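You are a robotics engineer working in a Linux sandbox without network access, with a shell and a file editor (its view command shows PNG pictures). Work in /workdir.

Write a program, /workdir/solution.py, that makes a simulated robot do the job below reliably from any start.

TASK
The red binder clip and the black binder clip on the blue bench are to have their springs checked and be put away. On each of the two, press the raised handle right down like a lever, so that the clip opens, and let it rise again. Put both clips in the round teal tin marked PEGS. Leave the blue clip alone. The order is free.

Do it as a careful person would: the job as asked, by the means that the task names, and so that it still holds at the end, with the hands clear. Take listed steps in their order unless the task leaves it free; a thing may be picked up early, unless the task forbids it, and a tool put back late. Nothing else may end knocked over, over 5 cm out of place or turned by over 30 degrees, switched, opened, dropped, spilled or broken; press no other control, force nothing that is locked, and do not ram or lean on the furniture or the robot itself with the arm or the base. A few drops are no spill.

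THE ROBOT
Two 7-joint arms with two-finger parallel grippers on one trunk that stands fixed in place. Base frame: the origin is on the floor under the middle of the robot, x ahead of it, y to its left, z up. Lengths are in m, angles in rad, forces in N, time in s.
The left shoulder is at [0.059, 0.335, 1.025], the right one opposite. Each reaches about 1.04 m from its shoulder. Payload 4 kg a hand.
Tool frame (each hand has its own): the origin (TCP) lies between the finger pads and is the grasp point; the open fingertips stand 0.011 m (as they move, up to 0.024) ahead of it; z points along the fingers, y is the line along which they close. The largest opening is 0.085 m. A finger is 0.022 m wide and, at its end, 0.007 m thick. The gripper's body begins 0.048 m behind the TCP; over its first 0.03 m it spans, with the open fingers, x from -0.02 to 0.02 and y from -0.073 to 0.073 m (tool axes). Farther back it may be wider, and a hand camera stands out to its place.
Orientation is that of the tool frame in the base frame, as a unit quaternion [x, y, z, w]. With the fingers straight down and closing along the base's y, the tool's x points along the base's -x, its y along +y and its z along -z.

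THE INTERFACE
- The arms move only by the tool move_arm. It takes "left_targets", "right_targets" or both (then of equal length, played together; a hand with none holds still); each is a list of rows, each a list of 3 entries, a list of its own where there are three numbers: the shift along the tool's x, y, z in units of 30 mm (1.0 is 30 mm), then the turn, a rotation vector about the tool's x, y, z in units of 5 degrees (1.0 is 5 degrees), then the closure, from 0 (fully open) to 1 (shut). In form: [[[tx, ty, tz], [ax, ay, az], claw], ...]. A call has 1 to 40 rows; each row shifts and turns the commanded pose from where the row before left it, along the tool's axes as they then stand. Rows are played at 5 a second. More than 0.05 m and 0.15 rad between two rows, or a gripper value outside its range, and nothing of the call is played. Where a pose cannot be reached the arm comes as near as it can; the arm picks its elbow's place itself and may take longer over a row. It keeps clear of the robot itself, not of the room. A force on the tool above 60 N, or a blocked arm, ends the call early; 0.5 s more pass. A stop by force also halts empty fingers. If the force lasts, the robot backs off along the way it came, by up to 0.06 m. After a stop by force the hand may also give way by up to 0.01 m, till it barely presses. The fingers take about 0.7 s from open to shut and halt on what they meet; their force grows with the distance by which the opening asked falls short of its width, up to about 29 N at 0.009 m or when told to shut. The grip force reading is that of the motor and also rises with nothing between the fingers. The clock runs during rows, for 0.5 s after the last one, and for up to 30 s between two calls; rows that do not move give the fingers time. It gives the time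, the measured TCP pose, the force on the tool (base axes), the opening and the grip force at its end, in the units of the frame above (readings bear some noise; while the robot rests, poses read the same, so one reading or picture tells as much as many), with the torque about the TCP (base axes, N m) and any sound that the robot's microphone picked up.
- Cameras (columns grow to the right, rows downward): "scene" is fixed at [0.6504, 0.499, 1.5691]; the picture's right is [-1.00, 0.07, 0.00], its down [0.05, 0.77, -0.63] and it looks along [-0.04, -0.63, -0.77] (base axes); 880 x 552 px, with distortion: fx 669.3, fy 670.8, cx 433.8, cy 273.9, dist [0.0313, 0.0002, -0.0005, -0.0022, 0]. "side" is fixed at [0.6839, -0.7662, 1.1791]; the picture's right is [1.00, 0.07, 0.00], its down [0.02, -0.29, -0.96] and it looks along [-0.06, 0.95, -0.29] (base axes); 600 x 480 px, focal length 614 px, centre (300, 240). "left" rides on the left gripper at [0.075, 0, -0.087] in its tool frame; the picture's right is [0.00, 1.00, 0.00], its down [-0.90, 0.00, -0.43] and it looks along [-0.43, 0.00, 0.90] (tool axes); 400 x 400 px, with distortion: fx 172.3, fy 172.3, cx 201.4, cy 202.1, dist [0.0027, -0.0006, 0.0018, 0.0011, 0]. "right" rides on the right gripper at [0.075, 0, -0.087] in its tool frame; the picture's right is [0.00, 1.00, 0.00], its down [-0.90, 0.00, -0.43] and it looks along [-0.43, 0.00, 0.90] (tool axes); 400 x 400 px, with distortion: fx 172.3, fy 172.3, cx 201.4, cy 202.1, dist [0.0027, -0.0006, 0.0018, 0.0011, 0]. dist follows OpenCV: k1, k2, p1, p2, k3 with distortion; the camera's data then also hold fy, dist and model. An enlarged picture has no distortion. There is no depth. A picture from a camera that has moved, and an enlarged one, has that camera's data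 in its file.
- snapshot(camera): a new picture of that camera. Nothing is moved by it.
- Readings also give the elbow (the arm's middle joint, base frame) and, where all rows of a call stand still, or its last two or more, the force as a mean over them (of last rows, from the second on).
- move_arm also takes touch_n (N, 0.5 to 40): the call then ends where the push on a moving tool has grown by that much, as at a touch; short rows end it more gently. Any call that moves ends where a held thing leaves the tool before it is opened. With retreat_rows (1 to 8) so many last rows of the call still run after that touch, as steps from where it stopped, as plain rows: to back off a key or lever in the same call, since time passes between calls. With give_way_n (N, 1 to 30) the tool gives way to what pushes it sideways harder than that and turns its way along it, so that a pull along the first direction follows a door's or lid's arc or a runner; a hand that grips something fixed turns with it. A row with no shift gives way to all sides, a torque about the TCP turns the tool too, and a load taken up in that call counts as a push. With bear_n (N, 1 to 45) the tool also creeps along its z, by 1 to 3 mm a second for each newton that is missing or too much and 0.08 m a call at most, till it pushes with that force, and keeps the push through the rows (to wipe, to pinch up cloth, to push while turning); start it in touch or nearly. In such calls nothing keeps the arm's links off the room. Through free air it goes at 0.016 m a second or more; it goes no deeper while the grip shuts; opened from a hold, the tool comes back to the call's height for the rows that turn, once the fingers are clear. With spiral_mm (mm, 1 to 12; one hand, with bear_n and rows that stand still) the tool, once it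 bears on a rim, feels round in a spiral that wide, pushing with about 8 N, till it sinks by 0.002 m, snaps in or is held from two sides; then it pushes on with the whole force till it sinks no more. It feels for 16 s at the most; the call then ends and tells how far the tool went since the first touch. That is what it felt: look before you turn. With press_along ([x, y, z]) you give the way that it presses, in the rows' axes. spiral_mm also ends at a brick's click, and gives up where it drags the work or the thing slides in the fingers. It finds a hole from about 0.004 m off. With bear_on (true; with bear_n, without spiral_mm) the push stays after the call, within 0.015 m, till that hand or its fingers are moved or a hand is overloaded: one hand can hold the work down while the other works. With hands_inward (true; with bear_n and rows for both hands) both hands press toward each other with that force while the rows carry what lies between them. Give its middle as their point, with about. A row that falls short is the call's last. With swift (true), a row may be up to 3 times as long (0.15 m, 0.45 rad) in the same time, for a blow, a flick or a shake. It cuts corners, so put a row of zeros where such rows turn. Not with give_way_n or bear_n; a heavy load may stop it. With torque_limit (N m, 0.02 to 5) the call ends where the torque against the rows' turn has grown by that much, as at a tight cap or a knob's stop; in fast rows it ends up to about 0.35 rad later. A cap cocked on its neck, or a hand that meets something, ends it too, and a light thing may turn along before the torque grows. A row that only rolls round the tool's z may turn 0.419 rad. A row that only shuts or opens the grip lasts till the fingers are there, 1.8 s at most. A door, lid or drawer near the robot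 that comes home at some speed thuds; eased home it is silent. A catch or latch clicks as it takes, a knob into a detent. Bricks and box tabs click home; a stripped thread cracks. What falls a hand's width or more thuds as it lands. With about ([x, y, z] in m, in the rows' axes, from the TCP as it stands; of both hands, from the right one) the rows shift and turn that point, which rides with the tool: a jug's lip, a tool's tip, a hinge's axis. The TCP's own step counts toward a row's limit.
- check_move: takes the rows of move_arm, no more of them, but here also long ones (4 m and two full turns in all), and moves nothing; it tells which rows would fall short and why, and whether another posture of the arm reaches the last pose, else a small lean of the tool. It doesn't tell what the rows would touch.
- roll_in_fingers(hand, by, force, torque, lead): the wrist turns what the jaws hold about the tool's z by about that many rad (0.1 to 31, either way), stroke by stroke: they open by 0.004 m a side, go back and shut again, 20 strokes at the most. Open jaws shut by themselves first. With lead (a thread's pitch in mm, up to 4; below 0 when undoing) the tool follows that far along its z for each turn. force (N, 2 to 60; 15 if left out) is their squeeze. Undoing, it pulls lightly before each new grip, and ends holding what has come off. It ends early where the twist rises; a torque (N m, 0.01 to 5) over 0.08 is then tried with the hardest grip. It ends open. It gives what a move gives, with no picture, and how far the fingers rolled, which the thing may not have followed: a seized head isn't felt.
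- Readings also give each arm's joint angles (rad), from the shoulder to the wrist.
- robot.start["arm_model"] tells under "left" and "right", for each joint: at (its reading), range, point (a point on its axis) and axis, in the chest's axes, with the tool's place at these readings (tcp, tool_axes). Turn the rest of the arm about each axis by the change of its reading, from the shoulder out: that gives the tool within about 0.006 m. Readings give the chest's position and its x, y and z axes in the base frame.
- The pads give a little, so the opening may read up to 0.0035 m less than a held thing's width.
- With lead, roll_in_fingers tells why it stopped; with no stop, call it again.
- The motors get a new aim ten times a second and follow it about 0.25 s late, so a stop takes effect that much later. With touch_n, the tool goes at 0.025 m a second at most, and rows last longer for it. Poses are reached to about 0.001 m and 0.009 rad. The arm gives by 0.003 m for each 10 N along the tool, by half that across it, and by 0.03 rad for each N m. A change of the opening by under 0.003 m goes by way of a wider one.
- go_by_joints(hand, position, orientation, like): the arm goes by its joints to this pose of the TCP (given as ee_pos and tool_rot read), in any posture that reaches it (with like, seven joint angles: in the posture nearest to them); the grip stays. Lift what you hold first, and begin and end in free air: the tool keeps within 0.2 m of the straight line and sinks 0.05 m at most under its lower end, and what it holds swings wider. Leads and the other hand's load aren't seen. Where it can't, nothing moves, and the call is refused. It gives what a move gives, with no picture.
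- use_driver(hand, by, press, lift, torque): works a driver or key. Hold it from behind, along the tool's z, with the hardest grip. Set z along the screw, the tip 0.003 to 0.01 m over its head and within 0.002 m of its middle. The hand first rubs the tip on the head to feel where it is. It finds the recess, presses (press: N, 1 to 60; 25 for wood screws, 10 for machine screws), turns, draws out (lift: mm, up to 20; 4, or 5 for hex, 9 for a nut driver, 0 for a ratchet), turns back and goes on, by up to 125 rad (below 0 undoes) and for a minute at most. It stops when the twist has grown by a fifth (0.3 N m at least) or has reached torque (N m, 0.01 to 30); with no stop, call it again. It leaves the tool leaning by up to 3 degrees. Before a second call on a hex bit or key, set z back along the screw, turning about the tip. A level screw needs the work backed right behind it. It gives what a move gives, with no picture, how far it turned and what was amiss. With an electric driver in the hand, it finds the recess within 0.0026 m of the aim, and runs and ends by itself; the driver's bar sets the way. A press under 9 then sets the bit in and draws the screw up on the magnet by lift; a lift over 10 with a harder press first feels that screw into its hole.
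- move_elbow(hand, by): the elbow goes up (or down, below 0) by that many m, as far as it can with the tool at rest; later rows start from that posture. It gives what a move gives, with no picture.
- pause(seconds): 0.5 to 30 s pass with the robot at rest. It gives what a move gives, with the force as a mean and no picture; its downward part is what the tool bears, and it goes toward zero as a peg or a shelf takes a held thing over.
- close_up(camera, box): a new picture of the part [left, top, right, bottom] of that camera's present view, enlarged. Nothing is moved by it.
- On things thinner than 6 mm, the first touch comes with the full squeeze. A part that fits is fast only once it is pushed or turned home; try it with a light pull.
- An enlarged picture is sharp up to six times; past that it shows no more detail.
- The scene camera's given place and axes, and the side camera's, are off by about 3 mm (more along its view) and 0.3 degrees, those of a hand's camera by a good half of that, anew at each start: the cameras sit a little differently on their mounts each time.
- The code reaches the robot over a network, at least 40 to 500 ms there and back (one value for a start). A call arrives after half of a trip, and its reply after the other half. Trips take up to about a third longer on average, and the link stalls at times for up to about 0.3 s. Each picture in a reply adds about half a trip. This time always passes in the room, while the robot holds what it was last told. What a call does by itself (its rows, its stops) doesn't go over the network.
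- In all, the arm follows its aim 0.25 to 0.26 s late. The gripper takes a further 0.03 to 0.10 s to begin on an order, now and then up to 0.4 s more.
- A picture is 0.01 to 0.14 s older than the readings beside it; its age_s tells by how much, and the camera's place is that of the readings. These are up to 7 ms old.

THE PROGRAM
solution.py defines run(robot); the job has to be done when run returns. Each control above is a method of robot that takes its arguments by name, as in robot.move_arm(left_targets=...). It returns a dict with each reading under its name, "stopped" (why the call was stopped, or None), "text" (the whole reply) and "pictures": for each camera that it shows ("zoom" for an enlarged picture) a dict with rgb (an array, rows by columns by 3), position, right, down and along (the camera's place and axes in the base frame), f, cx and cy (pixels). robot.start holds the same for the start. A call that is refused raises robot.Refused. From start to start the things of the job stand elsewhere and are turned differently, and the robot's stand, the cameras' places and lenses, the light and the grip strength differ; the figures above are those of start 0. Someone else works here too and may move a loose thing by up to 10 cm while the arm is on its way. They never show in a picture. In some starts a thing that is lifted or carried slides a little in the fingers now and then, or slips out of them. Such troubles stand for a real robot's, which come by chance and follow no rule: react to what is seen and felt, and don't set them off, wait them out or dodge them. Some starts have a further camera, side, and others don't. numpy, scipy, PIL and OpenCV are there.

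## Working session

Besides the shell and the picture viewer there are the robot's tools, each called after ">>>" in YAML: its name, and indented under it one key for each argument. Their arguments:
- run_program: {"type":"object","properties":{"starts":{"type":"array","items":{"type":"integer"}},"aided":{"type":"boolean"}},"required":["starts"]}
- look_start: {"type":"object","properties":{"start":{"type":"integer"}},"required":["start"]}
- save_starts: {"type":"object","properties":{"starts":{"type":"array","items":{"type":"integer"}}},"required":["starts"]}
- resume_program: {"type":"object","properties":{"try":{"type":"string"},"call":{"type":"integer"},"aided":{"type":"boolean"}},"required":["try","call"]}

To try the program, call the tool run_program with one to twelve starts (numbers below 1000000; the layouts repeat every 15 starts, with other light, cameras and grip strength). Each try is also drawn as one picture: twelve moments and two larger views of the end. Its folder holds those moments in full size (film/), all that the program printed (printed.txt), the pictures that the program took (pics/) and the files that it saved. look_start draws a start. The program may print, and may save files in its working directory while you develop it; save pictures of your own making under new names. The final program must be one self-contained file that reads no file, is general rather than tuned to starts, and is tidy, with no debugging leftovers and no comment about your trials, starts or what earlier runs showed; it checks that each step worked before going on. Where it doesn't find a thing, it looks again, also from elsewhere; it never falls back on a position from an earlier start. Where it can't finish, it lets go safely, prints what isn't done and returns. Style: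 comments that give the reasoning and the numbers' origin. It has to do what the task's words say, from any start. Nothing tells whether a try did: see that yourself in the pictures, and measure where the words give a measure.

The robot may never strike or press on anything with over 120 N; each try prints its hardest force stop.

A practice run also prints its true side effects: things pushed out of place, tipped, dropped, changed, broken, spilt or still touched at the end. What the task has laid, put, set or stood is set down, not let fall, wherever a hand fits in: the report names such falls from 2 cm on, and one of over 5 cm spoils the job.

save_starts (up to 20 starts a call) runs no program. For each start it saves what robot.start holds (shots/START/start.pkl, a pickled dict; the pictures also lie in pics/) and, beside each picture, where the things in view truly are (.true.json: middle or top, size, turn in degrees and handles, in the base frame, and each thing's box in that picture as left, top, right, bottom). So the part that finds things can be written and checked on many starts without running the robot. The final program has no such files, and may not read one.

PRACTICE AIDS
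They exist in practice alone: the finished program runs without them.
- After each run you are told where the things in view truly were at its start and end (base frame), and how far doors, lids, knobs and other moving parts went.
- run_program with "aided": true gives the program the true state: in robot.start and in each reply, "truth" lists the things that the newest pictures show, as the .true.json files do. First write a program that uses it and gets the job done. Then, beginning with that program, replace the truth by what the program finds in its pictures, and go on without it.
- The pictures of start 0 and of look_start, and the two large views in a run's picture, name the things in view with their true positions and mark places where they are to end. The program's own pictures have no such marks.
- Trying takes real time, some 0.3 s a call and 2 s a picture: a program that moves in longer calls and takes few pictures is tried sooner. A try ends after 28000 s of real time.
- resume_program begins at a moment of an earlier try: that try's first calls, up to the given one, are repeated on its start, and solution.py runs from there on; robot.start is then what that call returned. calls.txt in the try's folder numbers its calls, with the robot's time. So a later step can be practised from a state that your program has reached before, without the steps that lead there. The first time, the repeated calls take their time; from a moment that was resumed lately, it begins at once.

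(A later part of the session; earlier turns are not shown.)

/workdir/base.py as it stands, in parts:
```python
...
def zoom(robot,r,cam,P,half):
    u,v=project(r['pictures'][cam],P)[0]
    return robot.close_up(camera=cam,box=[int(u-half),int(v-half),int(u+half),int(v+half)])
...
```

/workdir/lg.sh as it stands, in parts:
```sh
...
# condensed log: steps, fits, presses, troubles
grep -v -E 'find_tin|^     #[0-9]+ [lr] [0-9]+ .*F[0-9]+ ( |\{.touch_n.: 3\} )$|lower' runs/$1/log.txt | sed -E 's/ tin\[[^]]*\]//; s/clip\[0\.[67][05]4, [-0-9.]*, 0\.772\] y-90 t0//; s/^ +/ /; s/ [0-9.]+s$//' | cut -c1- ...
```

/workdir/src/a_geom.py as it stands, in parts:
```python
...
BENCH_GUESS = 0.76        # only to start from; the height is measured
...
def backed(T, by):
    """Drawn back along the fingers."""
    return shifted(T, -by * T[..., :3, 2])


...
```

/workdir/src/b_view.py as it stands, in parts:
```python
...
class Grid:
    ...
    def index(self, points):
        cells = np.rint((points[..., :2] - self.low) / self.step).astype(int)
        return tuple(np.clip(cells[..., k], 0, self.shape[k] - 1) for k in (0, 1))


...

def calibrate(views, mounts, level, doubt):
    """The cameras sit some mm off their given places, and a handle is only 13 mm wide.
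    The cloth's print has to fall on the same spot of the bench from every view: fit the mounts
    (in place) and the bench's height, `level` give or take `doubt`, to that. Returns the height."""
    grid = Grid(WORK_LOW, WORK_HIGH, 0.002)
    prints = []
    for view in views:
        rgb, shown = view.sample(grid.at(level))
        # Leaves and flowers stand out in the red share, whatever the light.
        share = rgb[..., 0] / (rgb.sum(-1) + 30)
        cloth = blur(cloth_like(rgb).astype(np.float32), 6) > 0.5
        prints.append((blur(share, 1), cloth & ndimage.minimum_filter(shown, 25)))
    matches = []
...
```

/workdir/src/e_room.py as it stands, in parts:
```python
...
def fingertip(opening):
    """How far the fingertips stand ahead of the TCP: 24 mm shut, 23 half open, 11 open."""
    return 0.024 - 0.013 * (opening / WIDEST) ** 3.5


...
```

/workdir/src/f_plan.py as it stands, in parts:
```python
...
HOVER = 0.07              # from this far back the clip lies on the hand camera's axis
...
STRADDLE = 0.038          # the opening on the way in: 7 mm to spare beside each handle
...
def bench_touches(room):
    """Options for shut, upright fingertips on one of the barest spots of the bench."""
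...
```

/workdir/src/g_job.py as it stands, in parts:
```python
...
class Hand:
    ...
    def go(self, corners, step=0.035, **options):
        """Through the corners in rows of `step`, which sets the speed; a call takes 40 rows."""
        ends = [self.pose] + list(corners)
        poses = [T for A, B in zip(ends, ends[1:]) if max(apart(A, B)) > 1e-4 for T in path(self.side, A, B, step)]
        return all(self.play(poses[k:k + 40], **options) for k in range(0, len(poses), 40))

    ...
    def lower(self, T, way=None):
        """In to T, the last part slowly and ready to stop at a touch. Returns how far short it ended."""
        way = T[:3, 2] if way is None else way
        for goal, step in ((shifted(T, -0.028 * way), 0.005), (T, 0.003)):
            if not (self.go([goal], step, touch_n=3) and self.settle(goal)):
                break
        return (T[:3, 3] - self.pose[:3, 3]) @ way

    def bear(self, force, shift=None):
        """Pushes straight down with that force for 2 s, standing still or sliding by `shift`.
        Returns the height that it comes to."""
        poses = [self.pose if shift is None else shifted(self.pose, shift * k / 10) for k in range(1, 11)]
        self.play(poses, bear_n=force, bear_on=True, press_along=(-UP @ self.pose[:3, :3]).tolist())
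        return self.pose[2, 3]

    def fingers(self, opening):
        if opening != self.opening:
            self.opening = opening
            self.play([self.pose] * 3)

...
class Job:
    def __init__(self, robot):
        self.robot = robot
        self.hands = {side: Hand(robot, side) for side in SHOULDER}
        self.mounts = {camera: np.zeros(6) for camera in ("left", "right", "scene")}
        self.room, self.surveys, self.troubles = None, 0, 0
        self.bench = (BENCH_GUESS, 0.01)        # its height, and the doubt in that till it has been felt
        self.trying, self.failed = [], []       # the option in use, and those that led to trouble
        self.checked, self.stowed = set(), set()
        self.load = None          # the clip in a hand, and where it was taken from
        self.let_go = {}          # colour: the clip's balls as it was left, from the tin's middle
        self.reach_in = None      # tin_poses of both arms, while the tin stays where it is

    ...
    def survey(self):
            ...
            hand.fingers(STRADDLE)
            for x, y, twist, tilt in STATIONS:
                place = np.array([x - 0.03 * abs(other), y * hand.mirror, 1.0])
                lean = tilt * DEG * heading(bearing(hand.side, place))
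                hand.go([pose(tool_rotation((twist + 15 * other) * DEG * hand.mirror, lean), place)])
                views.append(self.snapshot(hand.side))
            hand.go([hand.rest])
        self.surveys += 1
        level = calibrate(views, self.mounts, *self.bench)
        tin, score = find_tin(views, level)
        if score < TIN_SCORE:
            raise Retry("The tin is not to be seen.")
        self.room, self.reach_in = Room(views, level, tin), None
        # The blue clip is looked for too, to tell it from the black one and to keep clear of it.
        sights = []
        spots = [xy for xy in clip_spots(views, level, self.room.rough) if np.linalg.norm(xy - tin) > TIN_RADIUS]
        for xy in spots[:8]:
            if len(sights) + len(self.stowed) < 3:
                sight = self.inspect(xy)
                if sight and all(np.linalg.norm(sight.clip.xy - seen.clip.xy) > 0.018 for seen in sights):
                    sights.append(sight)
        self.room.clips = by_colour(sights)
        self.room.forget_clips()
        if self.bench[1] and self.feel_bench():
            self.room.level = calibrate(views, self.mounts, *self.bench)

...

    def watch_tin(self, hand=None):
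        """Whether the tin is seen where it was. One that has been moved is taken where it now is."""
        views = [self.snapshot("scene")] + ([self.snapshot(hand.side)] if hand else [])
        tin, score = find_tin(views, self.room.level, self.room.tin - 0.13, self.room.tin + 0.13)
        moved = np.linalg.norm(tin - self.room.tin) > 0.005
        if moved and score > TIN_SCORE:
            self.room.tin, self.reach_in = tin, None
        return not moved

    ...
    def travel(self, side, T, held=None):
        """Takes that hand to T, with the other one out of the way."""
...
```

>>> run_program:
  starts: [117,112,114]
  aided: true

```text
start 117: the program ran to its end; ended at 165 s after 74 calls; force stops 0; side effects: none; picture: runs/030_start117/film.png
truly, at the start (base frame, m): red binder clip handle middle [0.897, 0.071, 0.772], turned to -0.0 degrees (shut 0.0, open 32.0); black binder clip handle middle [0.904, -0.155, 0.772], turned to -0.0 degrees (shut 0.0, open 32.0); binder clip middle [0.898, 0.061, 0.772], turned -174.0 degrees; peg tin middle [0.951, -0.045, 0.786], turned -84.0 degrees; binder clip middle [0.894, -0.158, 0.772], turned 103.0 degrees; blue binder clip handle middle [0.694, -0.051, 0.772], turned to -0.0 degrees (shut 0.0, open 32.0); binder clip middle [0.704, -0.051, 0.772], turned -90.0 degrees; black fabric weight middle [0.712, 0.29, 0.766], turned -85.0 degrees; lining roll middle [0.685, 0.487, 0.895], turned 50.0 degrees; ribbon roll middle [0.762, 0.228, 0.774], turned -90.0 degrees
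truly, at the end (base frame, m): red binder clip handle middle [0.897, 0.071, 0.772], turned to -0.0 degrees (shut 0.0, open 32.0); black binder clip handle middle [0.904, -0.155, 0.772], turned to -0.0 degrees (shut 0.0, open 32.0); binder clip middle [0.898, 0.061, 0.772], turned -174.0 degrees; peg tin middle [0.951, -0.045, 0.786], turned -84.0 degrees; binder clip middle [0.894, -0.158, 0.772], turned 103.0 degrees; lining roll middle [0.685, 0.487, 0.895], turned 50.0 degrees; lining roll middle [0.662, 0.553, 0.915], turned -20.0 degrees; black fabric weight middle [0.712, 0.29, 0.766], turned -85.0 degrees; pin tin lid middle [0.826, 0.319, 0.867], turned to -0.0 degrees (shut 0.0, open 120.0); ribbon roll middle [0.762, 0.228, 0.774], turned -90.0 degrees; nozzle cap middle [0.865, 0.25, 0.898], turned -112.0 degrees; pin tin middle [0.83, 0.318, 0.814], turned -105.0 degrees; glue nozzle middle [0.865, 0.25, 0.886], turned -112.0 degrees; blue binder clip handle middle [0.694, -0.051, 0.772], turned to -0.0 degrees (shut 0.0, open 32.0); binder clip middle [0.704, -0.051, 0.772], turned -90.0 degrees; lid middle [0.89, 0.192, 0.923], turned -115.0 degrees
truly, parts that move: red binder clip handle turns from 0 (shut) to 32 (open) degrees: -0 at the start, -0 to -0 on the way, -0 at the end; black binder clip handle turns from 0 (shut) to 32 (open) degrees: -0 at the start, -0 to -0 on the way, -0 at the end; blue binder clip handle turns from 0 (shut) to 32 (open) degrees: -0 at the start, -0 to -0 on the way, -0 at the end; pin tin lid turns from 0 (shut) to 120 (open) degrees: -0 at the start, -0 to -0 on the way, -0 at the end
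felt (np.float64(0.7599), 0.0)
felt (np.float64(0.7599), 0.0) (opt(0.1 left [0.6900 0.1350 0.7839 tw0 ln0,0]))
felt (np.float64(0.7598), 0.0) (opt(0.8 left [0.6900 0.0600 0.7839 tw0 ln0,0]))

start 112: the program ran to its end; ended at 150 s after 74 calls; force stops 0; side effects: none; picture: runs/030_start112/film.png
truly, at the start (base frame, m): red binder clip handle middle [0.782, 0.24, 0.772], turned to -0.0 degrees (shut 0.0, open 32.0); black binder clip handle middle [0.671, -0.053, 0.772], turned to -0.0 degrees (shut 0.0, open 32.0); binder clip middle [0.778, 0.23, 0.772], turned 155.0 degrees; peg tin middle [0.723, 0.079, 0.786], turned 103.0 degrees; binder clip middle [0.677, -0.045, 0.772], turned -38.0 degrees; blue binder clip handle middle [0.594, 0.049, 0.772], turned to -0.0 degrees (shut 0.0, open 32.0); binder clip middle [0.604, 0.049, 0.772], turned -90.0 degrees; lid middle [0.79, 0.292, 0.923], turned -115.0 degrees; black fabric weight middle [0.612, 0.39, 0.766], turned -85.0 degrees; nozzle cap middle [0.765, 0.35, 0.898], turned -112.0 degrees; ribbon roll middle [0.662, 0.328, 0.774], turned -90.0 degrees
truly, at the end (base frame, m): red binder clip handle middle [0.782, 0.24, 0.772], turned to -0.0 degrees (shut 0.0, open 32.0); black binder clip handle middle [0.671, -0.053, 0.772], turned to -0.0 degrees (shut 0.0, open 32.0); binder clip middle [0.778, 0.23, 0.772], turned 155.0 degrees; peg tin middle [0.723, 0.079, 0.786], turned 103.0 degrees; binder clip middle [0.677, -0.045, 0.772], turned -38.0 degrees; black fabric weight middle [0.612, 0.39, 0.766], turned -85.0 degrees; nozzle cap middle [0.765, 0.35, 0.898], turned -112.0 degrees; pin tin lid middle [0.726, 0.419, 0.867], turned to -0.0 degrees (shut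 0.0, open 120.0); ribbon roll middle [0.662, 0.328, 0.774], turned -90.0 degrees; lid middle [0.79, 0.292, 0.923], turned -115.0 degrees; glue nozzle middle [0.765, 0.35, 0.886], turned -112.0 degrees; lining roll middle [0.585, 0.587, 0.895], turned 50.0 degrees; pin tin middle [0.73, 0.418, 0.814], turned -105.0 degrees; floral fabric piece middle [0.711, -0.374, 0.773]; spare glue bottle middle [0.765, 0.35, 0.818], turned -112.0 degrees; stiffener bottle middle [0.79, 0.292, 0.844], turned -115.0 degrees
truly, parts that move: red binder clip handle turns from 0 (shut) to 32 (open) degrees: -0 at the start, -0 to -0 on the way, -0 at the end; black binder clip handle turns from 0 (shut) to 32 (open) degrees: -0 at the start, -0 to -0 on the way, -0 at the end; blue binder clip handle turns from 0 (shut) to 32 (open) degrees: -0 at the start, -0 to -0 on the way, -0 at the end; pin tin lid turns from 0 (shut) to 120 (open) degrees: -0 at the start, -0 to -0 on the way, -0 at the end
felt (np.float64(0.7595999999999999), 0.0)
felt (np.float64(0.7599), 0.0) (opt(0.5 right [0.5700 -0.0750 0.7836 tw0 ln0,0]))
felt (np.float64(0.76), 0.0) (opt(0.5 left [0.5700 -0.0450 0.7836 tw0 ln0,0]))

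start 114: the program ran to its end; ended at 158 s after 77 calls; force stops 0; side effects: none; picture: runs/030_start114/film.png
truly, at the start (base frame, m): red binder clip handle middle [0.825, 0.127, 0.772], turned to -0.0 degrees (shut 0.0, open 32.0); black binder clip handle middle [0.759, -0.082, 0.772], turned to -0.0 degrees (shut 0.0, open 32.0); binder clip middle [0.835, 0.124, 0.772], turned -112.0 degrees; peg tin middle [0.871, -0.04, 0.786], turned -173.0 degrees; binder clip middle [0.75, -0.088, 0.772], turned 121.0 degrees; lid middle [0.79, 0.242, 0.923], turned -115.0 degrees; nozzle cap middle [0.765, 0.3, 0.898], turned -112.0 degrees; ribbon roll middle [0.662, 0.278, 0.774], turned -90.0 degrees; glue nozzle middle [0.765, 0.3, 0.886], turned -112.0 degrees; blue binder clip handle middle [0.594, -0.001, 0.772], turned to -0.0 degrees (shut 0.0, open 32.0); binder clip middle [0.604, -0.001, 0.772], turned -90.0 degrees; black fabric weight middle [0.612, 0.34, 0.766], turned -85.0 degrees; pin tin lid middle [0.726, 0.369, 0.867], turned to -0.0 degrees (shut 0.0, open 120.0); stiffener bottle middle [0.79, 0.242, 0.844], turned -115.0 degrees; spare glue bottle middle [0.765, 0.3, 0.818], turned -112.0 degrees; pin tin middle [0.73, 0.368, 0.814], turned -105.0 degrees
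truly, at the end (base frame, m): red binder clip handle middle [0.825, 0.127, 0.772], turned to -0.0 degrees (shut 0.0, open 32.0); black binder clip handle middle [0.759, -0.082, 0.772], turned to -0.0 degrees (shut 0.0, open 32.0); binder clip middle [0.835, 0.124, 0.772], turned -112.0 degrees; peg tin middle [0.871, -0.04, 0.786], turned -173.0 degrees; binder clip middle [0.75, -0.088, 0.772], turned 121.0 degrees; pin tin lid middle [0.726, 0.369, 0.867], turned to -0.0 degrees (shut 0.0, open 120.0); lining roll middle [0.585, 0.537, 0.895], turned 50.0 degrees; black fabric weight middle [0.612, 0.34, 0.766], turned -85.0 degrees; nozzle cap middle [0.765, 0.3, 0.898], turned -112.0 degrees; ribbon roll middle [0.662, 0.278, 0.774], turned -90.0 degrees; glue nozzle middle [0.765, 0.3, 0.886], turned -112.0 degrees; lid middle [0.79, 0.242, 0.923], turned -115.0 degrees; pin tin middle [0.73, 0.368, 0.814], turned -105.0 degrees; lining roll middle [0.562, 0.603, 0.915], turned -20.0 degrees; spare glue bottle middle [0.765, 0.3, 0.818], turned -112.0 degrees; stiffener bottle middle [0.79, 0.242, 0.844], turned -115.0 degrees
truly, parts that move: red binder clip handle turns from 0 (shut) to 32 (open) degrees: -0 at the start, -0 to -0 on the way, -0 at the end; black binder clip handle turns from 0 (shut) to 32 (open) degrees: -0 at the start, -0 to -0 on the way, -0 at the end; blue binder clip handle turns from 0 (shut) to 32 (open) degrees: -0 at the start, -0 to -0 on the way, -0 at the end; pin tin lid turns from 0 (shut) to 120 (open) degrees: -0 at the start, -0 to -0 on the way, -0 at the end
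felt (np.float64(0.7601), 0.0)
felt (np.float64(0.76), 0.0) (opt(0.1 right [0.6300 0.1050 0.7841 tw0 ln0,0]))
felt (np.float64(0.76), 0.0) (opt(0.5 left [0.5850 0.1350 0.7841 tw0 ln0,0]))
```

```bash
cd /workdir && python3 - <<'EOF'
def sub(f,a,b):
    s=open(f).read(); assert s.count(a)==1,(f,a,s.count(a)); open(f,'w').write(s.replace(a,b))
sub('src/b_view.py','''def calibrate(views, mounts, level, doubt):
    """The cameras sit some mm off their given places, and a handle is only 13 mm wide.
    The cloth's print has to fall on the same spot of the bench from every view: fit the mounts
    (in place) and the bench's height, `level` give or take `doubt`, to that. Returns the height."""
''','''def calibrate(views, mounts, felt):
    """The cameras sit some mm off their given places, and a handle is only 13 mm wide.
    The cloth's print has to fall on the same spot of the bench from every view: fit the mounts
    (in place) to that, and the bench's height unless it has been felt. Returns the height."""
    level, doubt = (BENCH_GUESS, 0.01) if felt is None else (felt, 0.0)
''')
sub('src/g_job.py','''        self.bench = (BENCH_GUESS, 0.01)        # its height, and the doubt in that till it has been felt
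''','''        self.felt = None          # the bench's height by touch
''')
sub('src/g_job.py','''        level = calibrate(views, self.mounts, *self.bench)
''','''        level = calibrate(views, self.mounts, self.felt)
''')
s=open('src/g_job.py').read()
a=s.index('        if self.bench[1] and self.feel_bench():'); b=s.index('    def watch_tin')
s=s[:a]+'''        if self.felt is None:
            self.felt = self.feel_bench()
            self.room.level = calibrate(views, self.mounts, self.felt)

    def feel_bench(self):
        """The bench's height from a light touch, or None. Pictures give it only to 4 mm,
        and a leaning grip has less than that to spare."""
        options = bench_touches(self.room)
        if not options:
            return None
        _, side, T = options[0]
        hand = self.travel(side, backed(T, HOVER))
        hand.fingers(0.0)
        hand.lower(backed(T, 0.007))
        felt = hand.bear(4) - fingertip(0)
        hand.go([backed(T, HOVER)], 0.01)
        hand.fingers(STRADDLE)
        # Farther off than the pictures can be, it was not the bench.
        return felt if abs(felt - self.room.level) < 0.007 else None

'''+s[b:]
open('src/g_job.py','w').write(s)
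EOF
./build.sh
```

```text
1502 solution.py
```

>>> run_program:
  starts: [117,132,127,129,147,142]

```text
start 117: the program ran to its end; ended at 319 s after 155 calls; force stops 0; side effects: none; picture: runs/031_start117/film.png
truly, at the start (base frame, m): red binder clip handle middle [0.897, 0.071, 0.772], turned to -0.0 degrees (shut 0.0, open 32.0); black binder clip handle middle [0.904, -0.155, 0.772], turned to -0.0 degrees (shut 0.0, open 32.0); binder clip middle [0.898, 0.061, 0.772], turned -174.0 degrees; peg tin middle [0.951, -0.045, 0.786], turned -84.0 degrees; binder clip middle [0.894, -0.158, 0.772], turned 103.0 degrees; blue binder clip handle middle [0.694, -0.051, 0.772], turned to -0.0 degrees (shut 0.0, open 32.0); binder clip middle [0.704, -0.051, 0.772], turned -90.0 degrees; black fabric weight middle [0.712, 0.29, 0.766], turned -85.0 degrees; lining roll middle [0.685, 0.487, 0.895], turned 50.0 degrees; ribbon roll middle [0.762, 0.228, 0.774], turned -90.0 degrees
truly, at the end (base frame, m): red binder clip handle middle [0.939, -0.048, 0.778], turned to -0.0 degrees (shut 0.0, open 32.0); black binder clip handle middle [0.98, -0.035, 0.778], turned to -0.0 degrees (shut 0.0, open 32.0); binder clip middle [0.942, -0.047, 0.768], turned -160.0 degrees; peg tin middle [0.951, -0.045, 0.786], turned -84.0 degrees; binder clip middle [0.982, -0.034, 0.768], turned -167.0 degrees; lining roll middle [0.685, 0.487, 0.895], turned 50.0 degrees; lining roll middle [0.662, 0.553, 0.915], turned -20.0 degrees; black fabric weight middle [0.712, 0.29, 0.766], turned -85.0 degrees; pin tin lid middle [0.826, 0.319, 0.867], turned to -0.0 degrees (shut 0.0, open 120.0); ribbon roll middle [0.762, 0.228, 0.774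], turned -90.0 degrees; nozzle cap middle [0.865, 0.25, 0.898], turned -112.0 degrees; pin tin middle [0.83, 0.318, 0.814], turned -105.0 degrees; glue nozzle middle [0.865, 0.25, 0.886], turned -112.0 degrees; blue binder clip handle middle [0.694, -0.051, 0.772], turned to -0.0 degrees (shut 0.0, open 32.0); binder clip middle [0.704, -0.051, 0.772], turned -90.0 degrees; lid middle [0.89, 0.192, 0.923], turned -115.0 degrees
truly, parts that move: red binder clip handle turns from 0 (shut) to 32 (open) degrees: -0 at the start, -0 to 32 on the way, -0 at the end; black binder clip handle turns from 0 (shut) to 32 (open) degrees: -0 at the start, -0 to 32 on the way, -0 at the end; blue binder clip handle turns from 0 (shut) to 32 (open) degrees: -0 at the start, -0 to -0 on the way, -0 at the end; pin tin lid turns from 0 (shut) to 120 (open) degrees: -0 at the start, -0 to -0 on the way, -0 at the end
The black clip: spring checked, in the tin.
The red clip: spring checked, in the tin.

start 132: the program ran to its end; ended at 1015 s after 496 calls; force stops 0; side effects: binder clip black on the floor; picture: runs/031_start132/film.png
truly, at the start (base frame, m): red binder clip handle middle [0.897, 0.071, 0.772], turned to -0.0 degrees (shut 0.0, open 32.0); black binder clip handle middle [0.904, -0.155, 0.772], turned to -0.0 degrees (shut 0.0, open 32.0); binder clip middle [0.898, 0.061, 0.772], turned -174.0 degrees; peg tin middle [0.951, -0.045, 0.786], turned -84.0 degrees; binder clip middle [0.894, -0.158, 0.772], turned 103.0 degrees; blue binder clip handle middle [0.694, -0.051, 0.772], turned to -0.0 degrees (shut 0.0, open 32.0)
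truly, at the end (base frame, m): red binder clip handle middle [0.98, -0.035, 0.778], turned to -0.0 degrees (shut 0.0, open 32.0); black binder clip handle middle [0.675, -0.046, 0.014], turned to -0.0 degrees (shut 0.0, open 32.0); binder clip middle [0.983, -0.034, 0.768], turned -161.0 degrees; peg tin middle [0.951, -0.045, 0.786], turned -84.0 degrees; binder clip middle [0.677, -0.049, 0.004], turned 121.0 degrees; lining roll middle [0.685, 0.487, 0.895], turned 50.0 degrees; lining roll middle [0.662, 0.553, 0.915], turned -20.0 degrees; black fabric weight middle [0.712, 0.29, 0.766], turned -85.0 degrees; pin tin lid middle [0.826, 0.319, 0.867], turned to -0.0 degrees (shut 0.0, open 120.0); ribbon roll middle [0.762, 0.228, 0.774], turned -90.0 degrees; nozzle cap middle [0.865, 0.25, 0.898], turned -112.0 degrees; pin tin middle [0.83, 0.318, 0.814], turned -105.0 degrees; glue nozzle middle [0.865, 0.25, 0.886], turned -112.0 degrees; blue binder clip handle middle [0.694, -0.051, 0.772], turned to -0.0 degrees (shut 0.0, open 32.0); binder clip middle [0.704, -0.051, 0.772], turned -90.0 degrees; lid middle [0.89, 0.192, 0.923], turned -115.0 degrees
truly, parts that move: red binder clip handle turns from 0 (shut) to 32 (open) degrees: -0 at the start, -0 to 32 on the way, -0 at the end; black binder clip handle turns from 0 (shut) to 32 (open) degrees: -0 at the start, -0 to -0 on the way, -0 at the end; blue binder clip handle turns from 0 (shut) to 32 (open) degrees: -0 at the start, -0 to -0 on the way, -0 at the end; pin tin lid turns from 0 (shut) to 120 (open) degrees: -0 at the start, -0 to -0 on the way, -0 at the end
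The grip on the black clip missed.
The black clip's handle did not go right down and up again.
The black clip: spring NOT checked, NOT seen in the tin.
The red clip: spring checked, in the tin.

start 127: the program ran to its end; ended at 286 s after 151 calls; force stops 0; side effects: none; picture: runs/031_start127/film.png
truly, at the start (base frame, m): red binder clip handle middle [0.782, 0.24, 0.772], turned to -0.0 degrees (shut 0.0, open 32.0); black binder clip handle middle [0.671, -0.053, 0.772], turned to -0.0 degrees (shut 0.0, open 32.0); binder clip middle [0.778, 0.23, 0.772], turned 155.0 degrees; peg tin middle [0.723, 0.079, 0.786], turned 103.0 degrees; binder clip middle [0.677, -0.045, 0.772], turned -38.0 degrees; lid middle [0.79, 0.292, 0.923], turned -115.0 degrees; nozzle cap middle [0.765, 0.35, 0.898], turned -112.0 degrees; ribbon roll middle [0.662, 0.328, 0.774], turned -90.0 degrees; glue nozzle middle [0.765, 0.35, 0.886], turned -112.0 degrees; blue binder clip handle middle [0.594, 0.049, 0.772], turned to -0.0 degrees (shut 0.0, open 32.0); binder clip middle [0.604, 0.05, 0.772], turned -90.0 degrees; black fabric weight middle [0.612, 0.39, 0.766], turned -85.0 degrees; pin tin lid middle [0.726, 0.419, 0.867], turned to -0.0 degrees (shut 0.0, open 120.0); stiffener bottle middle [0.79, 0.292, 0.844], turned -115.0 degrees; spare glue bottle middle [0.765, 0.35, 0.818], turned -112.0 degrees; pin tin middle [0.73, 0.418, 0.814], turned -105.0 degrees
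truly, at the end (base frame, m): red binder clip handle middle [0.697, 0.091, 0.778], turned to -0.0 degrees (shut 0.0, open 32.0); black binder clip handle middle [0.748, 0.073, 0.778], turned to -0.0 degrees (shut 0.0, open 32.0); binder clip middle [0.7, 0.09, 0.768], turned 158.0 degrees; peg tin middle [0.723, 0.079, 0.786], turned 103.0 degrees; binder clip middle [0.745, 0.074, 0.768], turned -17.0 degrees; black fabric weight middle [0.612, 0.39, 0.766], turned -85.0 degrees; nozzle cap middle [0.765, 0.35, 0.898], turned -112.0 degrees; pin tin lid middle [0.726, 0.419, 0.867], turned to -0.0 degrees (shut 0.0, open 120.0); ribbon roll middle [0.662, 0.328, 0.774], turned -90.0 degrees; lid middle [0.79, 0.292, 0.923], turned -115.0 degrees; glue nozzle middle [0.765, 0.35, 0.886], turned -112.0 degrees; lining roll middle [0.585, 0.587, 0.895], turned 50.0 degrees; pin tin middle [0.73, 0.418, 0.814], turned -105.0 degrees; floral fabric piece middle [0.711, -0.373, 0.773]; spare glue bottle middle [0.765, 0.35, 0.818], turned -112.0 degrees; stiffener bottle middle [0.79, 0.292, 0.844], turned -115.0 degrees
truly, parts that move: red binder clip handle turns from 0 (shut) to 32 (open) degrees: -0 at the start, -0 to 32 on the way, -0 at the end; black binder clip handle turns from 0 (shut) to 32 (open) degrees: -0 at the start, -0 to 32 on the way, -0 at the end; blue binder clip handle turns from 0 (shut) to 32 (open) degrees: -0 at the start, -0 to -0 on the way, -0 at the end; pin tin lid turns from 0 (shut) to 120 (open) degrees: -0 at the start, -0 to -0 on the way, -0 at the end
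The black clip: spring checked, in the tin.
The red clip: spring checked, in the tin.

start 129: the program ran to its end; ended at 300 s after 159 calls; force stops 0; side effects: none; picture: runs/031_start129/film.png
truly, at the start (base frame, m): red binder clip handle middle [0.825, 0.127, 0.772], turned to -0.0 degrees (shut 0.0, open 32.0); black binder clip handle middle [0.759, -0.082, 0.772], turned to -0.0 degrees (shut 0.0, open 32.0); binder clip middle [0.835, 0.124, 0.772], turned -112.0 degrees; peg tin middle [0.871, -0.04, 0.786], turned -173.0 degrees; binder clip middle [0.75, -0.088, 0.772], turned 121.0 degrees; blue binder clip handle middle [0.594, -0.001, 0.772], turned to -0.0 degrees (shut 0.0, open 32.0); binder clip middle [0.604, -0.001, 0.772], turned -90.0 degrees; nozzle cap middle [0.765, 0.3, 0.898], turned -112.0 degrees; pin tin lid middle [0.726, 0.369, 0.867], turned to -0.0 degrees (shut 0.0, open 120.0); lining roll middle [0.585, 0.537, 0.895], turned 50.0 degrees; lid middle [0.79, 0.242, 0.923], turned -115.0 degrees; black fabric weight middle [0.612, 0.34, 0.766], turned -85.0 degrees; glue nozzle middle [0.765, 0.3, 0.886], turned -112.0 degrees; ribbon roll middle [0.662, 0.278, 0.774], turned -90.0 degrees; pin tin middle [0.73, 0.368, 0.814], turned -105.0 degrees; lining roll middle [0.562, 0.603, 0.915], turned -20.0 degrees
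truly, at the end (base frame, m): red binder clip handle middle [0.852, -0.049, 0.778], turned to -0.0 degrees (shut 0.0, open 32.0); black binder clip handle middle [0.893, -0.031, 0.778], turned to -0.0 degrees (shut 0.0, open 32.0); binder clip middle [0.854, -0.05, 0.768], turned 154.0 degrees; peg tin middle [0.871, -0.04, 0.786], turned -173.0 degrees; binder clip middle [0.89, -0.032, 0.768], turned 21.0 degrees; pin tin lid middle [0.726, 0.369, 0.867], turned to -0.0 degrees (shut 0.0, open 120.0); lining roll middle [0.585, 0.537, 0.895], turned 50.0 degrees; black fabric weight middle [0.612, 0.34, 0.766], turned -85.0 degrees; nozzle cap middle [0.765, 0.3, 0.898], turned -112.0 degrees; ribbon roll middle [0.662, 0.278, 0.774], turned -90.0 degrees; glue nozzle middle [0.765, 0.3, 0.886], turned -112.0 degrees; lid middle [0.79, 0.242, 0.923], turned -115.0 degrees; pin tin middle [0.73, 0.368, 0.814], turned -105.0 degrees; spare glue bottle middle [0.765, 0.3, 0.818], turned -112.0 degrees; floral fabric piece middle [0.711, -0.424, 0.773]; stiffener bottle middle [0.79, 0.242, 0.844], turned -115.0 degrees
truly, parts that move: red binder clip handle turns from 0 (shut) to 32 (open) degrees: -0 at the start, -0 to 32 on the way, -0 at the end; black binder clip handle turns from 0 (shut) to 32 (open) degrees: -0 at the start, -0 to 32 on the way, -0 at the end; blue binder clip handle turns from 0 (shut) to 32 (open) degrees: -0 at the start, -0 to -0 on the way, -0 at the end; pin tin lid turns from 0 (shut) to 120 (open) degrees: -0 at the start, -0 to -0 on the way, -0 at the end
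The black clip: spring checked, in the tin.
The red clip: spring checked, in the tin.

start 147: the program ran to its end; ended at 298 s after 156 calls; force stops 0; side effects: none; picture: runs/031_start147/film.png
truly, at the start (base frame, m): red binder clip handle middle [0.897, 0.071, 0.772], turned to -0.0 degrees (shut 0.0, open 32.0); black binder clip handle middle [0.904, -0.155, 0.772], turned to -0.0 degrees (shut 0.0, open 32.0); binder clip middle [0.898, 0.061, 0.772], turned -174.0 degrees; peg tin middle [0.951, -0.045, 0.786], turned -84.0 degrees; binder clip middle [0.894, -0.158, 0.772], turned 103.0 degrees; black fabric weight middle [0.712, 0.29, 0.766], turned -85.0 degrees; blue binder clip handle middle [0.694, -0.051, 0.772], turned to -0.0 degrees (shut 0.0, open 32.0); ribbon roll middle [0.762, 0.228, 0.774], turned -90.0 degrees
truly, at the end (base frame, m): red binder clip handle middle [0.937, -0.044, 0.778], turned to -0.0 degrees (shut 0.0, open 32.0); black binder clip handle middle [0.981, -0.039, 0.778], turned to -0.0 degrees (shut 0.0, open 32.0); binder clip middle [0.94, -0.045, 0.768], turned 162.0 degrees; peg tin middle [0.951, -0.045, 0.786], turned -84.0 degrees; binder clip middle [0.984, -0.038, 0.768], turned -165.0 degrees; lining roll middle [0.685, 0.487, 0.895], turned 50.0 degrees; lining roll middle [0.662, 0.553, 0.915], turned -20.0 degrees; black fabric weight middle [0.712, 0.29, 0.766], turned -85.0 degrees; pin tin lid middle [0.826, 0.319, 0.867], turned to -0.0 degrees (shut 0.0, open 120.0); ribbon roll middle [0.762, 0.228, 0.774], turned -90.0 degrees; nozzle cap middle [0.865, 0.25, 0.898], turned -112.0 degrees; pin tin middle [0.83, 0.318, 0.814], turned -105.0 degrees; glue nozzle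 middle [0.865, 0.25, 0.886], turned -112.0 degrees; blue binder clip handle middle [0.694, -0.051, 0.772], turned to -0.0 degrees (shut 0.0, open 32.0); binder clip middle [0.704, -0.051, 0.772], turned -90.0 degrees; lid middle [0.89, 0.192, 0.923], turned -115.0 degrees
truly, parts that move: red binder clip handle turns from 0 (shut) to 32 (open) degrees: -0 at the start, -0 to 32 on the way, -0 at the end; black binder clip handle turns from 0 (shut) to 32 (open) degrees: -0 at the start, -0 to 32 on the way, -0 at the end; blue binder clip handle turns from 0 (shut) to 32 (open) degrees: -0 at the start, -0 to -0 on the way, -0 at the end; pin tin lid turns from 0 (shut) to 120 (open) degrees: -0 at the start, -0 to -0 on the way, -0 at the end
The black clip: spring checked, in the tin.
The red clip: spring checked, in the tin.

start 142: the program ran to its end; ended at 303 s after 167 calls; force stops 0; side effects: none; picture: runs/031_start142/film.png
truly, at the start (base frame, m): red binder clip handle middle [0.782, 0.24, 0.772], turned to -0.0 degrees (shut 0.0, open 32.0); black binder clip handle middle [0.671, -0.053, 0.772], turned to -0.0 degrees (shut 0.0, open 32.0); binder clip middle [0.778, 0.23, 0.772], turned 155.0 degrees; peg tin middle [0.723, 0.079, 0.786], turned 103.0 degrees; binder clip middle [0.677, -0.045, 0.772], turned -38.0 degrees; lid middle [0.79, 0.292, 0.923], turned -115.0 degrees; nozzle cap middle [0.765, 0.35, 0.898], turned -112.0 degrees; ribbon roll middle [0.662, 0.328, 0.774], turned -90.0 degrees; black fabric weight middle [0.612, 0.39, 0.766], turned -85.0 degrees; glue nozzle middle [0.765, 0.35, 0.886], turned -112.0 degrees; blue binder clip handle middle [0.594, 0.049, 0.772], turned to -0.0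 degrees (shut 0.0, open 32.0); pin tin lid middle [0.726, 0.419, 0.867], turned to -0.0 degrees (shut 0.0, open 120.0); binder clip middle [0.604, 0.049, 0.772], turned -90.0 degrees; stiffener bottle middle [0.79, 0.292, 0.844], turned -115.0 degrees; spare glue bottle middle [0.765, 0.35, 0.818], turned -112.0 degrees; pin tin middle [0.73, 0.418, 0.814], turned -105.0 degrees
truly, at the end (base frame, m): red binder clip handle middle [0.696, 0.092, 0.778], turned to -0.0 degrees (shut 0.0, open 32.0); black binder clip handle middle [0.747, 0.071, 0.778], turned to -0.0 degrees (shut 0.0, open 32.0); binder clip middle [0.699, 0.091, 0.768], turned 159.0 degrees; peg tin middle [0.723, 0.079, 0.786], turned 103.0 degrees; binder clip middle [0.744, 0.072, 0.768], turned -21.0 degrees; nozzle cap middle [0.765, 0.35, 0.898], turned -112.0 degrees; black fabric weight middle [0.612, 0.39, 0.766], turned -85.0 degrees; pin tin lid middle [0.726, 0.419, 0.867], turned to -0.0 degrees (shut 0.0, open 120.0); ribbon roll middle [0.662, 0.328, 0.774], turned -90.0 degrees; lid middle [0.79, 0.292, 0.923], turned -115.0 degrees; glue nozzle middle [0.765, 0.35, 0.886], turned -112.0 degrees; lining roll middle [0.585, 0.587, 0.895], turned 50.0 degrees; pin tin middle [0.73, 0.418, 0.814], turned -105.0 degrees; floral fabric piece middle [0.711, -0.374, 0.773]; spare glue bottle middle [0.765, 0.35, 0.818], turned -112.0 degrees; stiffener bottle middle [0.79, 0.292, 0.844], turned -115.0 degrees
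truly, parts that move: red binder clip handle turns from 0 (shut) to 32 (open) degrees: -0 at the start, -0 to 32 on the way, -0 at the end; black binder clip handle turns from 0 (shut) to 32 (open) degrees: -0 at the start, -0 to 32 on the way, -0 at the end; blue binder clip handle turns from 0 (shut) to 32 (open) degrees: -0 at the start, -0 to -0 on the way, -0 at the end; pin tin lid turns from 0 (shut) to 120 (open) degrees: -0 at the start, -0 to -0 on the way, -0 at the end
The black clip: spring checked, in the tin.
The red clip: spring checked, in the tin.
```

```bash
cd /workdir && grep -v -E 'find_tin' runs/031_start132/log.txt | sed -E 's/^ +/ /; s/ [0-9.]+s$//; s/\{.touch_n.: 3\}//' | cut -c1-170 | head -110
```

```text
>> survey ()
 calibrate () = 0.7611
 #43 zoom 
 fit_clip () = (0.6688 standing(0.8954,-0.1520,105) -0.1435 0.0632)
 #46 zoom 
 fit_clip () = (0.6982 standing(0.8907,0.0628,-174) 0.4911 0.0696)
 #49 zoom 
 fit_clip () = (0.6629 standing(0.6992,-0.0575,-91) -0.1617 0.2236)
 #51 l 9 [0.6904 0.1330 0.8568 tw-0 ln0,-0] w37.7 F2  
 #52 l 3 [0.6899 0.1333 0.8568 tw-0 ln0,-0] w0.0 F1  
 #53 l 8 [0.6910 0.1350 0.8185 tw0 ln0,0] w0.0 F0  
 #54 l 1 [0.6900 0.1352 0.8201 tw0 ln0,0] w0.0 F1  
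 #55 l 10 [0.6899 0.1357 0.7914 tw-0 ln0,-0] w0.0 F1  
 lower ([0.6900 0.1350 0.7921 tw0 ln0,0]) = -0.00073
 #56 l 10 [0.6903 0.1359 0.7838 tw-0 ln0,-0] w0.0 F5 {'bear_n': 4} 
 #57 l 8 [0.6892 0.1344 0.8531 tw-0 ln-0,0] w0.0 F0  
 #58 l 3 [0.6892 0.1344 0.8533 tw0 ln-0,0] w38.1 F1  
 calibrate () = 0.7598
>> lay (black dict)
 plan_laying () = (opt(7.5 right [0.8913 -0.1727 0.7929 tw102 ln26,-4]) lying(0.7200,-0.1500,60))
 #61 r 20 [0.8606 -0.1679 0.8529 tw102 ln25,-4] w37.8 F1  
 #62 zoom 
 fit_clip () = (0.7125 standing(0.8974,-0.1512,104) -0.1233 0.0624)
 #63 r 9 [0.8808 -0.1691 0.8173 tw102 ln25,-4] w37.8 F1  
 #64 r 10 [0.8933 -0.1740 0.7933 tw102 ln26,-4] w37.8 F0  
 #65 r 1 [0.8911 -0.1719 0.7924 tw102 ln25,-5] w37.8 F1  
 lower ([0.8930 -0.1719 0.7929 tw102 ln26,-4]) = 0.00040
 #66 r 3 [0.8934 -0.1717 0.7959 tw102 ln26,-4] w16.3 F2  
 #67 r 3 [0.8924 -0.1715 0.7927 tw102 ln26,-4] w37.9 F1  
 #68 r 5 [0.8625 -0.1662 0.8562 tw102 ln26,-4] w37.9 F0  
PRINT The grip on the black clip missed.
>> lay (black dict)
 plan_laying () = (opt(8.1 right [0.8944 -0.1756 0.7920 tw104 ln23,6]) lying(0.7200,-0.1350,60))
 #71 r 20 [0.8663 -0.1844 0.8544 tw104 ln23,5] w37.9 F1  
 #72 zoom 
 fit_clip () = (0.7162 lying(0.9087,-0.1443,109) -0.1915 0.0515)
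>> lay (black dict)
>> drag (black)
 #74 r 17 [0.8718 -0.1648 0.8565 tw0 ln29,14] w37.9 F1  
 #75 zoom 
 fit_clip () = (0.6966 lying(0.9065,-0.1434,110) -0.2663 0.0444)
 #76 r 3 [0.8718 -0.1649 0.8557 tw0 ln29,14] w0.0 F1  
 #77 r 10 [0.9032 -0.1497 0.8247 tw0 ln29,14] w0.0 F0  
 #78 r 10 [0.9036 -0.1464 0.7992 tw0 ln29,14] w0.0 F1  stopped in row 10 (right hand): the force on the tool changed by as much as was asked; the commanded pose now 
 lower ([0.9032 -0.1484 0.7963 tw0 ln29,14] [-0. -0. -1.]) = 0.0029
 #79 r 10 [0.9041 -0.1464 0.7988 tw0 ln29,14] w0.0 F4 {'bear_n': 4} 
 #80 r 10 [0.8456 -0.1471 0.7865 tw0 ln30,14] w0.0 F3 {'bear_n': 4} 
 #81 r 11 [0.8199 -0.1582 0.8241 tw0 ln29,14] w0.0 F0  
 #82 r 3 [0.8201 -0.1581 0.8240 tw0 ln29,14] w38.1 F1  
 #84 zoom 
 fit_clip () = (0.2389 standing(0.8341,-0.1682,-92) -0.0839 0.0648)
 #86 zoom 
 fit_clip () = (0.6163 lying(0.8937,-0.1563,110) -0.2086 0.0482)
>> lay (black dict)
>> drag (black)
 #88 r 5 [0.8567 -0.1769 0.8543 tw-0 ln29,13] w38.1 F2  
 #89 zoom 
 fit_clip () = (0.6596 lying(0.8942,-0.1571,109) -0.2173 0.0457)
 #90 r 3 [0.8569 -0.1767 0.8545 tw-0 ln29,13] w0.0 F0  
 #91 r 10 [0.8910 -0.1624 0.8245 tw-0 ln29,13] w0.0 F1  
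 #92 r 10 [0.8909 -0.1617 0.8003 tw0 ln29,14] w0.0 F1  stopped in row 10 (right hand): the force on the tool changed by as much as was asked; the commanded pose now 
 lower ([0.8909 -0.1622 0.7963 tw-0 ln29,13] [-0. -0. -1.]) = 0.0040
 #93 r 10 [0.8915 -0.1611 0.7996 tw0 ln29,14] w0.0 F4 {'bear_n': 4} 
 #94 r 10 [0.8337 -0.1613 0.7863 tw-0 ln30,14] w0.0 F4 {'bear_n': 4} 
 #95 r 10 [0.8073 -0.1740 0.8246 tw-0 ln29,14] w0.0 F1  
 #96 r 3 [0.8074 -0.1740 0.8245 tw-0 ln29,14] w38.0 F1  
 #98 zoom 
 fit_clip () = (0.2526 standing(0.8064,-0.1348,7) -0.2065 -0.2141)
 #100 zoom 
 fit_clip () = (0.6126 lying(0.8836,-0.1751,107) -0.2094 0.0358)
>> lay (black dict)
>> drag (black)
 #102 r 5 [0.8575 -0.1910 0.8613 tw-0 ln22,10] w38.0 F0  
 #103 zoom 
 fit_clip () = (0.6180 lying(0.8829,-0.1747,108) -0.1987 0.0326)
 #104 r 3 [0.8574 -0.1908 0.8612 tw-0 ln22,10] w0.0 F1  
 #105 r 10 [0.8828 -0.1788 0.8230 tw-0 ln22,10] w0.0 F1  
 #106 r 1 [0.8827 -0.1785 0.8247 tw0 ln22,10] w0.0 F1  
 #107 r 10 [0.8822 -0.1785 0.8008 tw0 ln22,10] w0.0 F2  stopped in row 10 (right hand): the force on the tool changed by as much as was asked; the commanded pose now 
 lower ([0.8824 -0.1784 0.7968 tw0 ln22,10] [-0. -0. -1.]) = 0.0040
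 #108 r 10 [0.8828 -0.1783 0.8000 tw0 ln22,10] w0.0 F4 {'bear_n': 4} 
 #109 r 10 [0.8324 -0.1499 0.7865 tw0 ln22,10] w0.0 F6 {'bear_n': 4} 
 #110 r 10 [0.8120 -0.1581 0.8276 tw0 ln22,10] w0.0 F1  
 #111 r 3 [0.8122 -0.1578 0.8280 tw0 ln22,10] w38.1 F1  
 #113 zoom 
 fit_clip () = (0.3388 standing(0.8044,-0.1358,-78) -0.2066 -0.2097)
 #115 zoom 
 fit_clip () = (0.6313 lying(0.8738,-0.1782,110) -0.2173 0.0421)
>> lay (black dict)
 plan_laying () = (opt(4.4 right [0.8760 -0.1973 0.7958 tw-72 ln20,-4]) lying(0.7200,-0.1500,120))
 #117 r 14 [0.8530 -0.1925 0.8612 tw-72 ln20,-4] w38.1 F1  
 #118 zoom 
 fit_clip () = (0.7022 lying(0.8739,-0.1775,109) -0.2204 0.0461)
 #119 r 9 [0.8654 -0.1947 0.8218 tw-73 ln20,-4] w38.1 F1  
 #120 r 10 [0.8767 -0.1950 0.7976 tw-72 ln20,-3] w38.1 F1  
 #121 r 1 [0.8753 -0.1961 0.7952 tw-72 ln20,-4] w38.1 F1  
 lower ([0.8760 -0.1966 0.7958 tw-72 ln20,-4]) = -0.00032
 #122 r 3 [0.8752 -0.1963 0.7948 tw-72 ln20,-4] w15.9 F1  
 #123 r 3 [0.8687 -0.1963 0.8141 tw-72 ln20,-4] w15.9 F0  
 #124 r 8 [0.7331 -0.1629 0.8251 tw-60 ln5,-9] w15.9 F2  
 #125 r 1 [0.7317 -0.1646 0.8226 tw-60 ln5,-9] w15.9 F2  
 #126 r 10 [0.7344 -0.1639 0.7963 tw-60 ln5,-9] w15.9 F3  
 #127 r 1 [0.7323 -0.1642 0.7964 tw-60 ln6,-9] w15.9 F4  
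 lower ([0.7323 -0.1639 0.7955 tw-60 ln5,-9] [-0. -0. -1.]) = 0.00090
 #128 r 3 [0.7320 -0.1636 0.7942 tw-60 ln6,-9] w23.7 F1  
 #129 r 11 [0.7238 -0.1540 0.8645 tw-60 ln6,-9] w23.7 F1  
 #130 r 3 [0.7238 -0.1537 0.8646 tw-60 ln6,-9] w37.6 F0  
>> press (black opt(0.1 right [0.7309 -0.1689 0.8085 tw30 ln-2,3]))
 #132 r 16 [0.7327 -0.1733 0.8769 tw30 ln-2,3] w37.6 F1  
 #133 zoom 
```

```bash
cd /workdir && grep -v -E 'find_tin' runs/031_start132/log.txt | sed -E 's/^ +/ /; s/ [0-9.]+s$//; s/\{.touch_n.: 3\}//' | cut -c1-150 | sed -n 110,150p; python3 - <<'EOF'
import glob,cv2,numpy as np
z=sorted(glob.glob('/workdir/runs/031_start132/pics/*zoom.png'))
ims=[]
for f in z[3:19]:
    im=cv2.resize(cv2.imread(f),(300,300)); im=(255*(im/255)**0.7).astype(np.uint8); cv2.putText(im,f.split('/')[-1][:3],(5,20),0,0.7,(0,255,255),2); ims.append(im)
cv2.imwrite('/workdir/pics/z132.png',np.vstack([np.hstack(ims[k:k+4]) for k in range(0,16,4)]))
EOF
```

```text
 #133 zoom 
 fit_clip () = (0.7292 lying(0.7182,-0.1521,126) -0.1073 0.0459)
 #134 r 3 [0.7331 -0.1729 0.8782 tw30 ln-2,3] w0.0 F1  
 #135 r 8 [0.7332 -0.1700 0.8413 tw36 ln-3,3] w0.0 F1  
 #136 r 1 [0.7302 -0.1698 0.8411 tw36 ln-2,3] w0.0 F1  
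 #137 r 10 [0.7297 -0.1692 0.8129 tw36 ln-3,3] w0.0 F1  
 #138 r 1 [0.7314 -0.1699 0.8143 tw36 ln-2,3] w0.0 F1  
 lower ([0.7311 -0.1697 0.8135 tw36 ln-2,3] [-0. -0. -1.]) = 0.00085
 #139 r 10 [0.7319 -0.1703 0.8085 tw36 ln-2,4] w0.0 F6 {'bear_n': 5} 
 #140 r 10 [0.7325 -0.1712 0.7840 tw36 ln-2,3] w0.0 F10 {'bear_n': 26}  heard: thud
 #141 r 10 [0.7325 -0.1712 0.7840 tw36 ln-2,3] w0.0 F7 {'bear_n': 5}  heard: thud, thud
 #142 r 6 [0.7310 -0.1705 0.7951 tw36 ln-2,3] w0.0 F0  
 #143 r 6 [0.7353 -0.1719 0.8790 tw36 ln-2,3] w0.0 F1  
 #144 r 3 [0.7352 -0.1720 0.8785 tw36 ln-2,3] w38.5 F1  
PRINT The black clip's handle did not go right down and up again.
>> survey ()
 calibrate () = 0.7598
 #183 zoom 
 fit_clip () = (0.6722 standing(0.8918,0.0640,-174) 0.5119 0.0686)
 #186 zoom 
 fit_clip () = (0.5975 standing(0.6982,-0.0552,-92) -0.1784 0.2309)
 #189 zoom 
 fit_clip () = (0.6348 standing(0.6989,-0.0571,-91) -0.1032 0.2174)
 #191 zoom 
 fit_clip () = (0.2655 standing(1.0941,0.1245,-59) -0.2472 -0.0960)
 #193 zoom 
 fit_clip () = (0.2657 lying(1.0084,0.1014,39) -0.1062 -0.1039)
 #195 zoom 
 fit_clip () = (0.0929 lying(0.5658,0.2537,-59) -0.1976 -0.1483)
 #197 zoom 
 fit_clip () = (0.5158 standing(0.7528,0.2092,-52) -0.3353 -0.1242)
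 #199 zoom 
 fit_clip () = (0.4884 standing(0.7629,0.2071,-34) -0.3321 -0.1099)
 #202 zoom 
 fit_clip () = (0.4373 standing(0.7422,0.2401,96) -0.3439 -0.1946)
 #205 zoom 
 fit_clip () = (0.1310 lying(0.7577,-0.4176,-54) 0.2708 -0.0213)
 #207 zoom 
 fit_clip () = (0.2803 lying(1.0735,0.2552,84) -0.1082 -0.1112)
>> survey ()
 calibrate () = 0.7598
```

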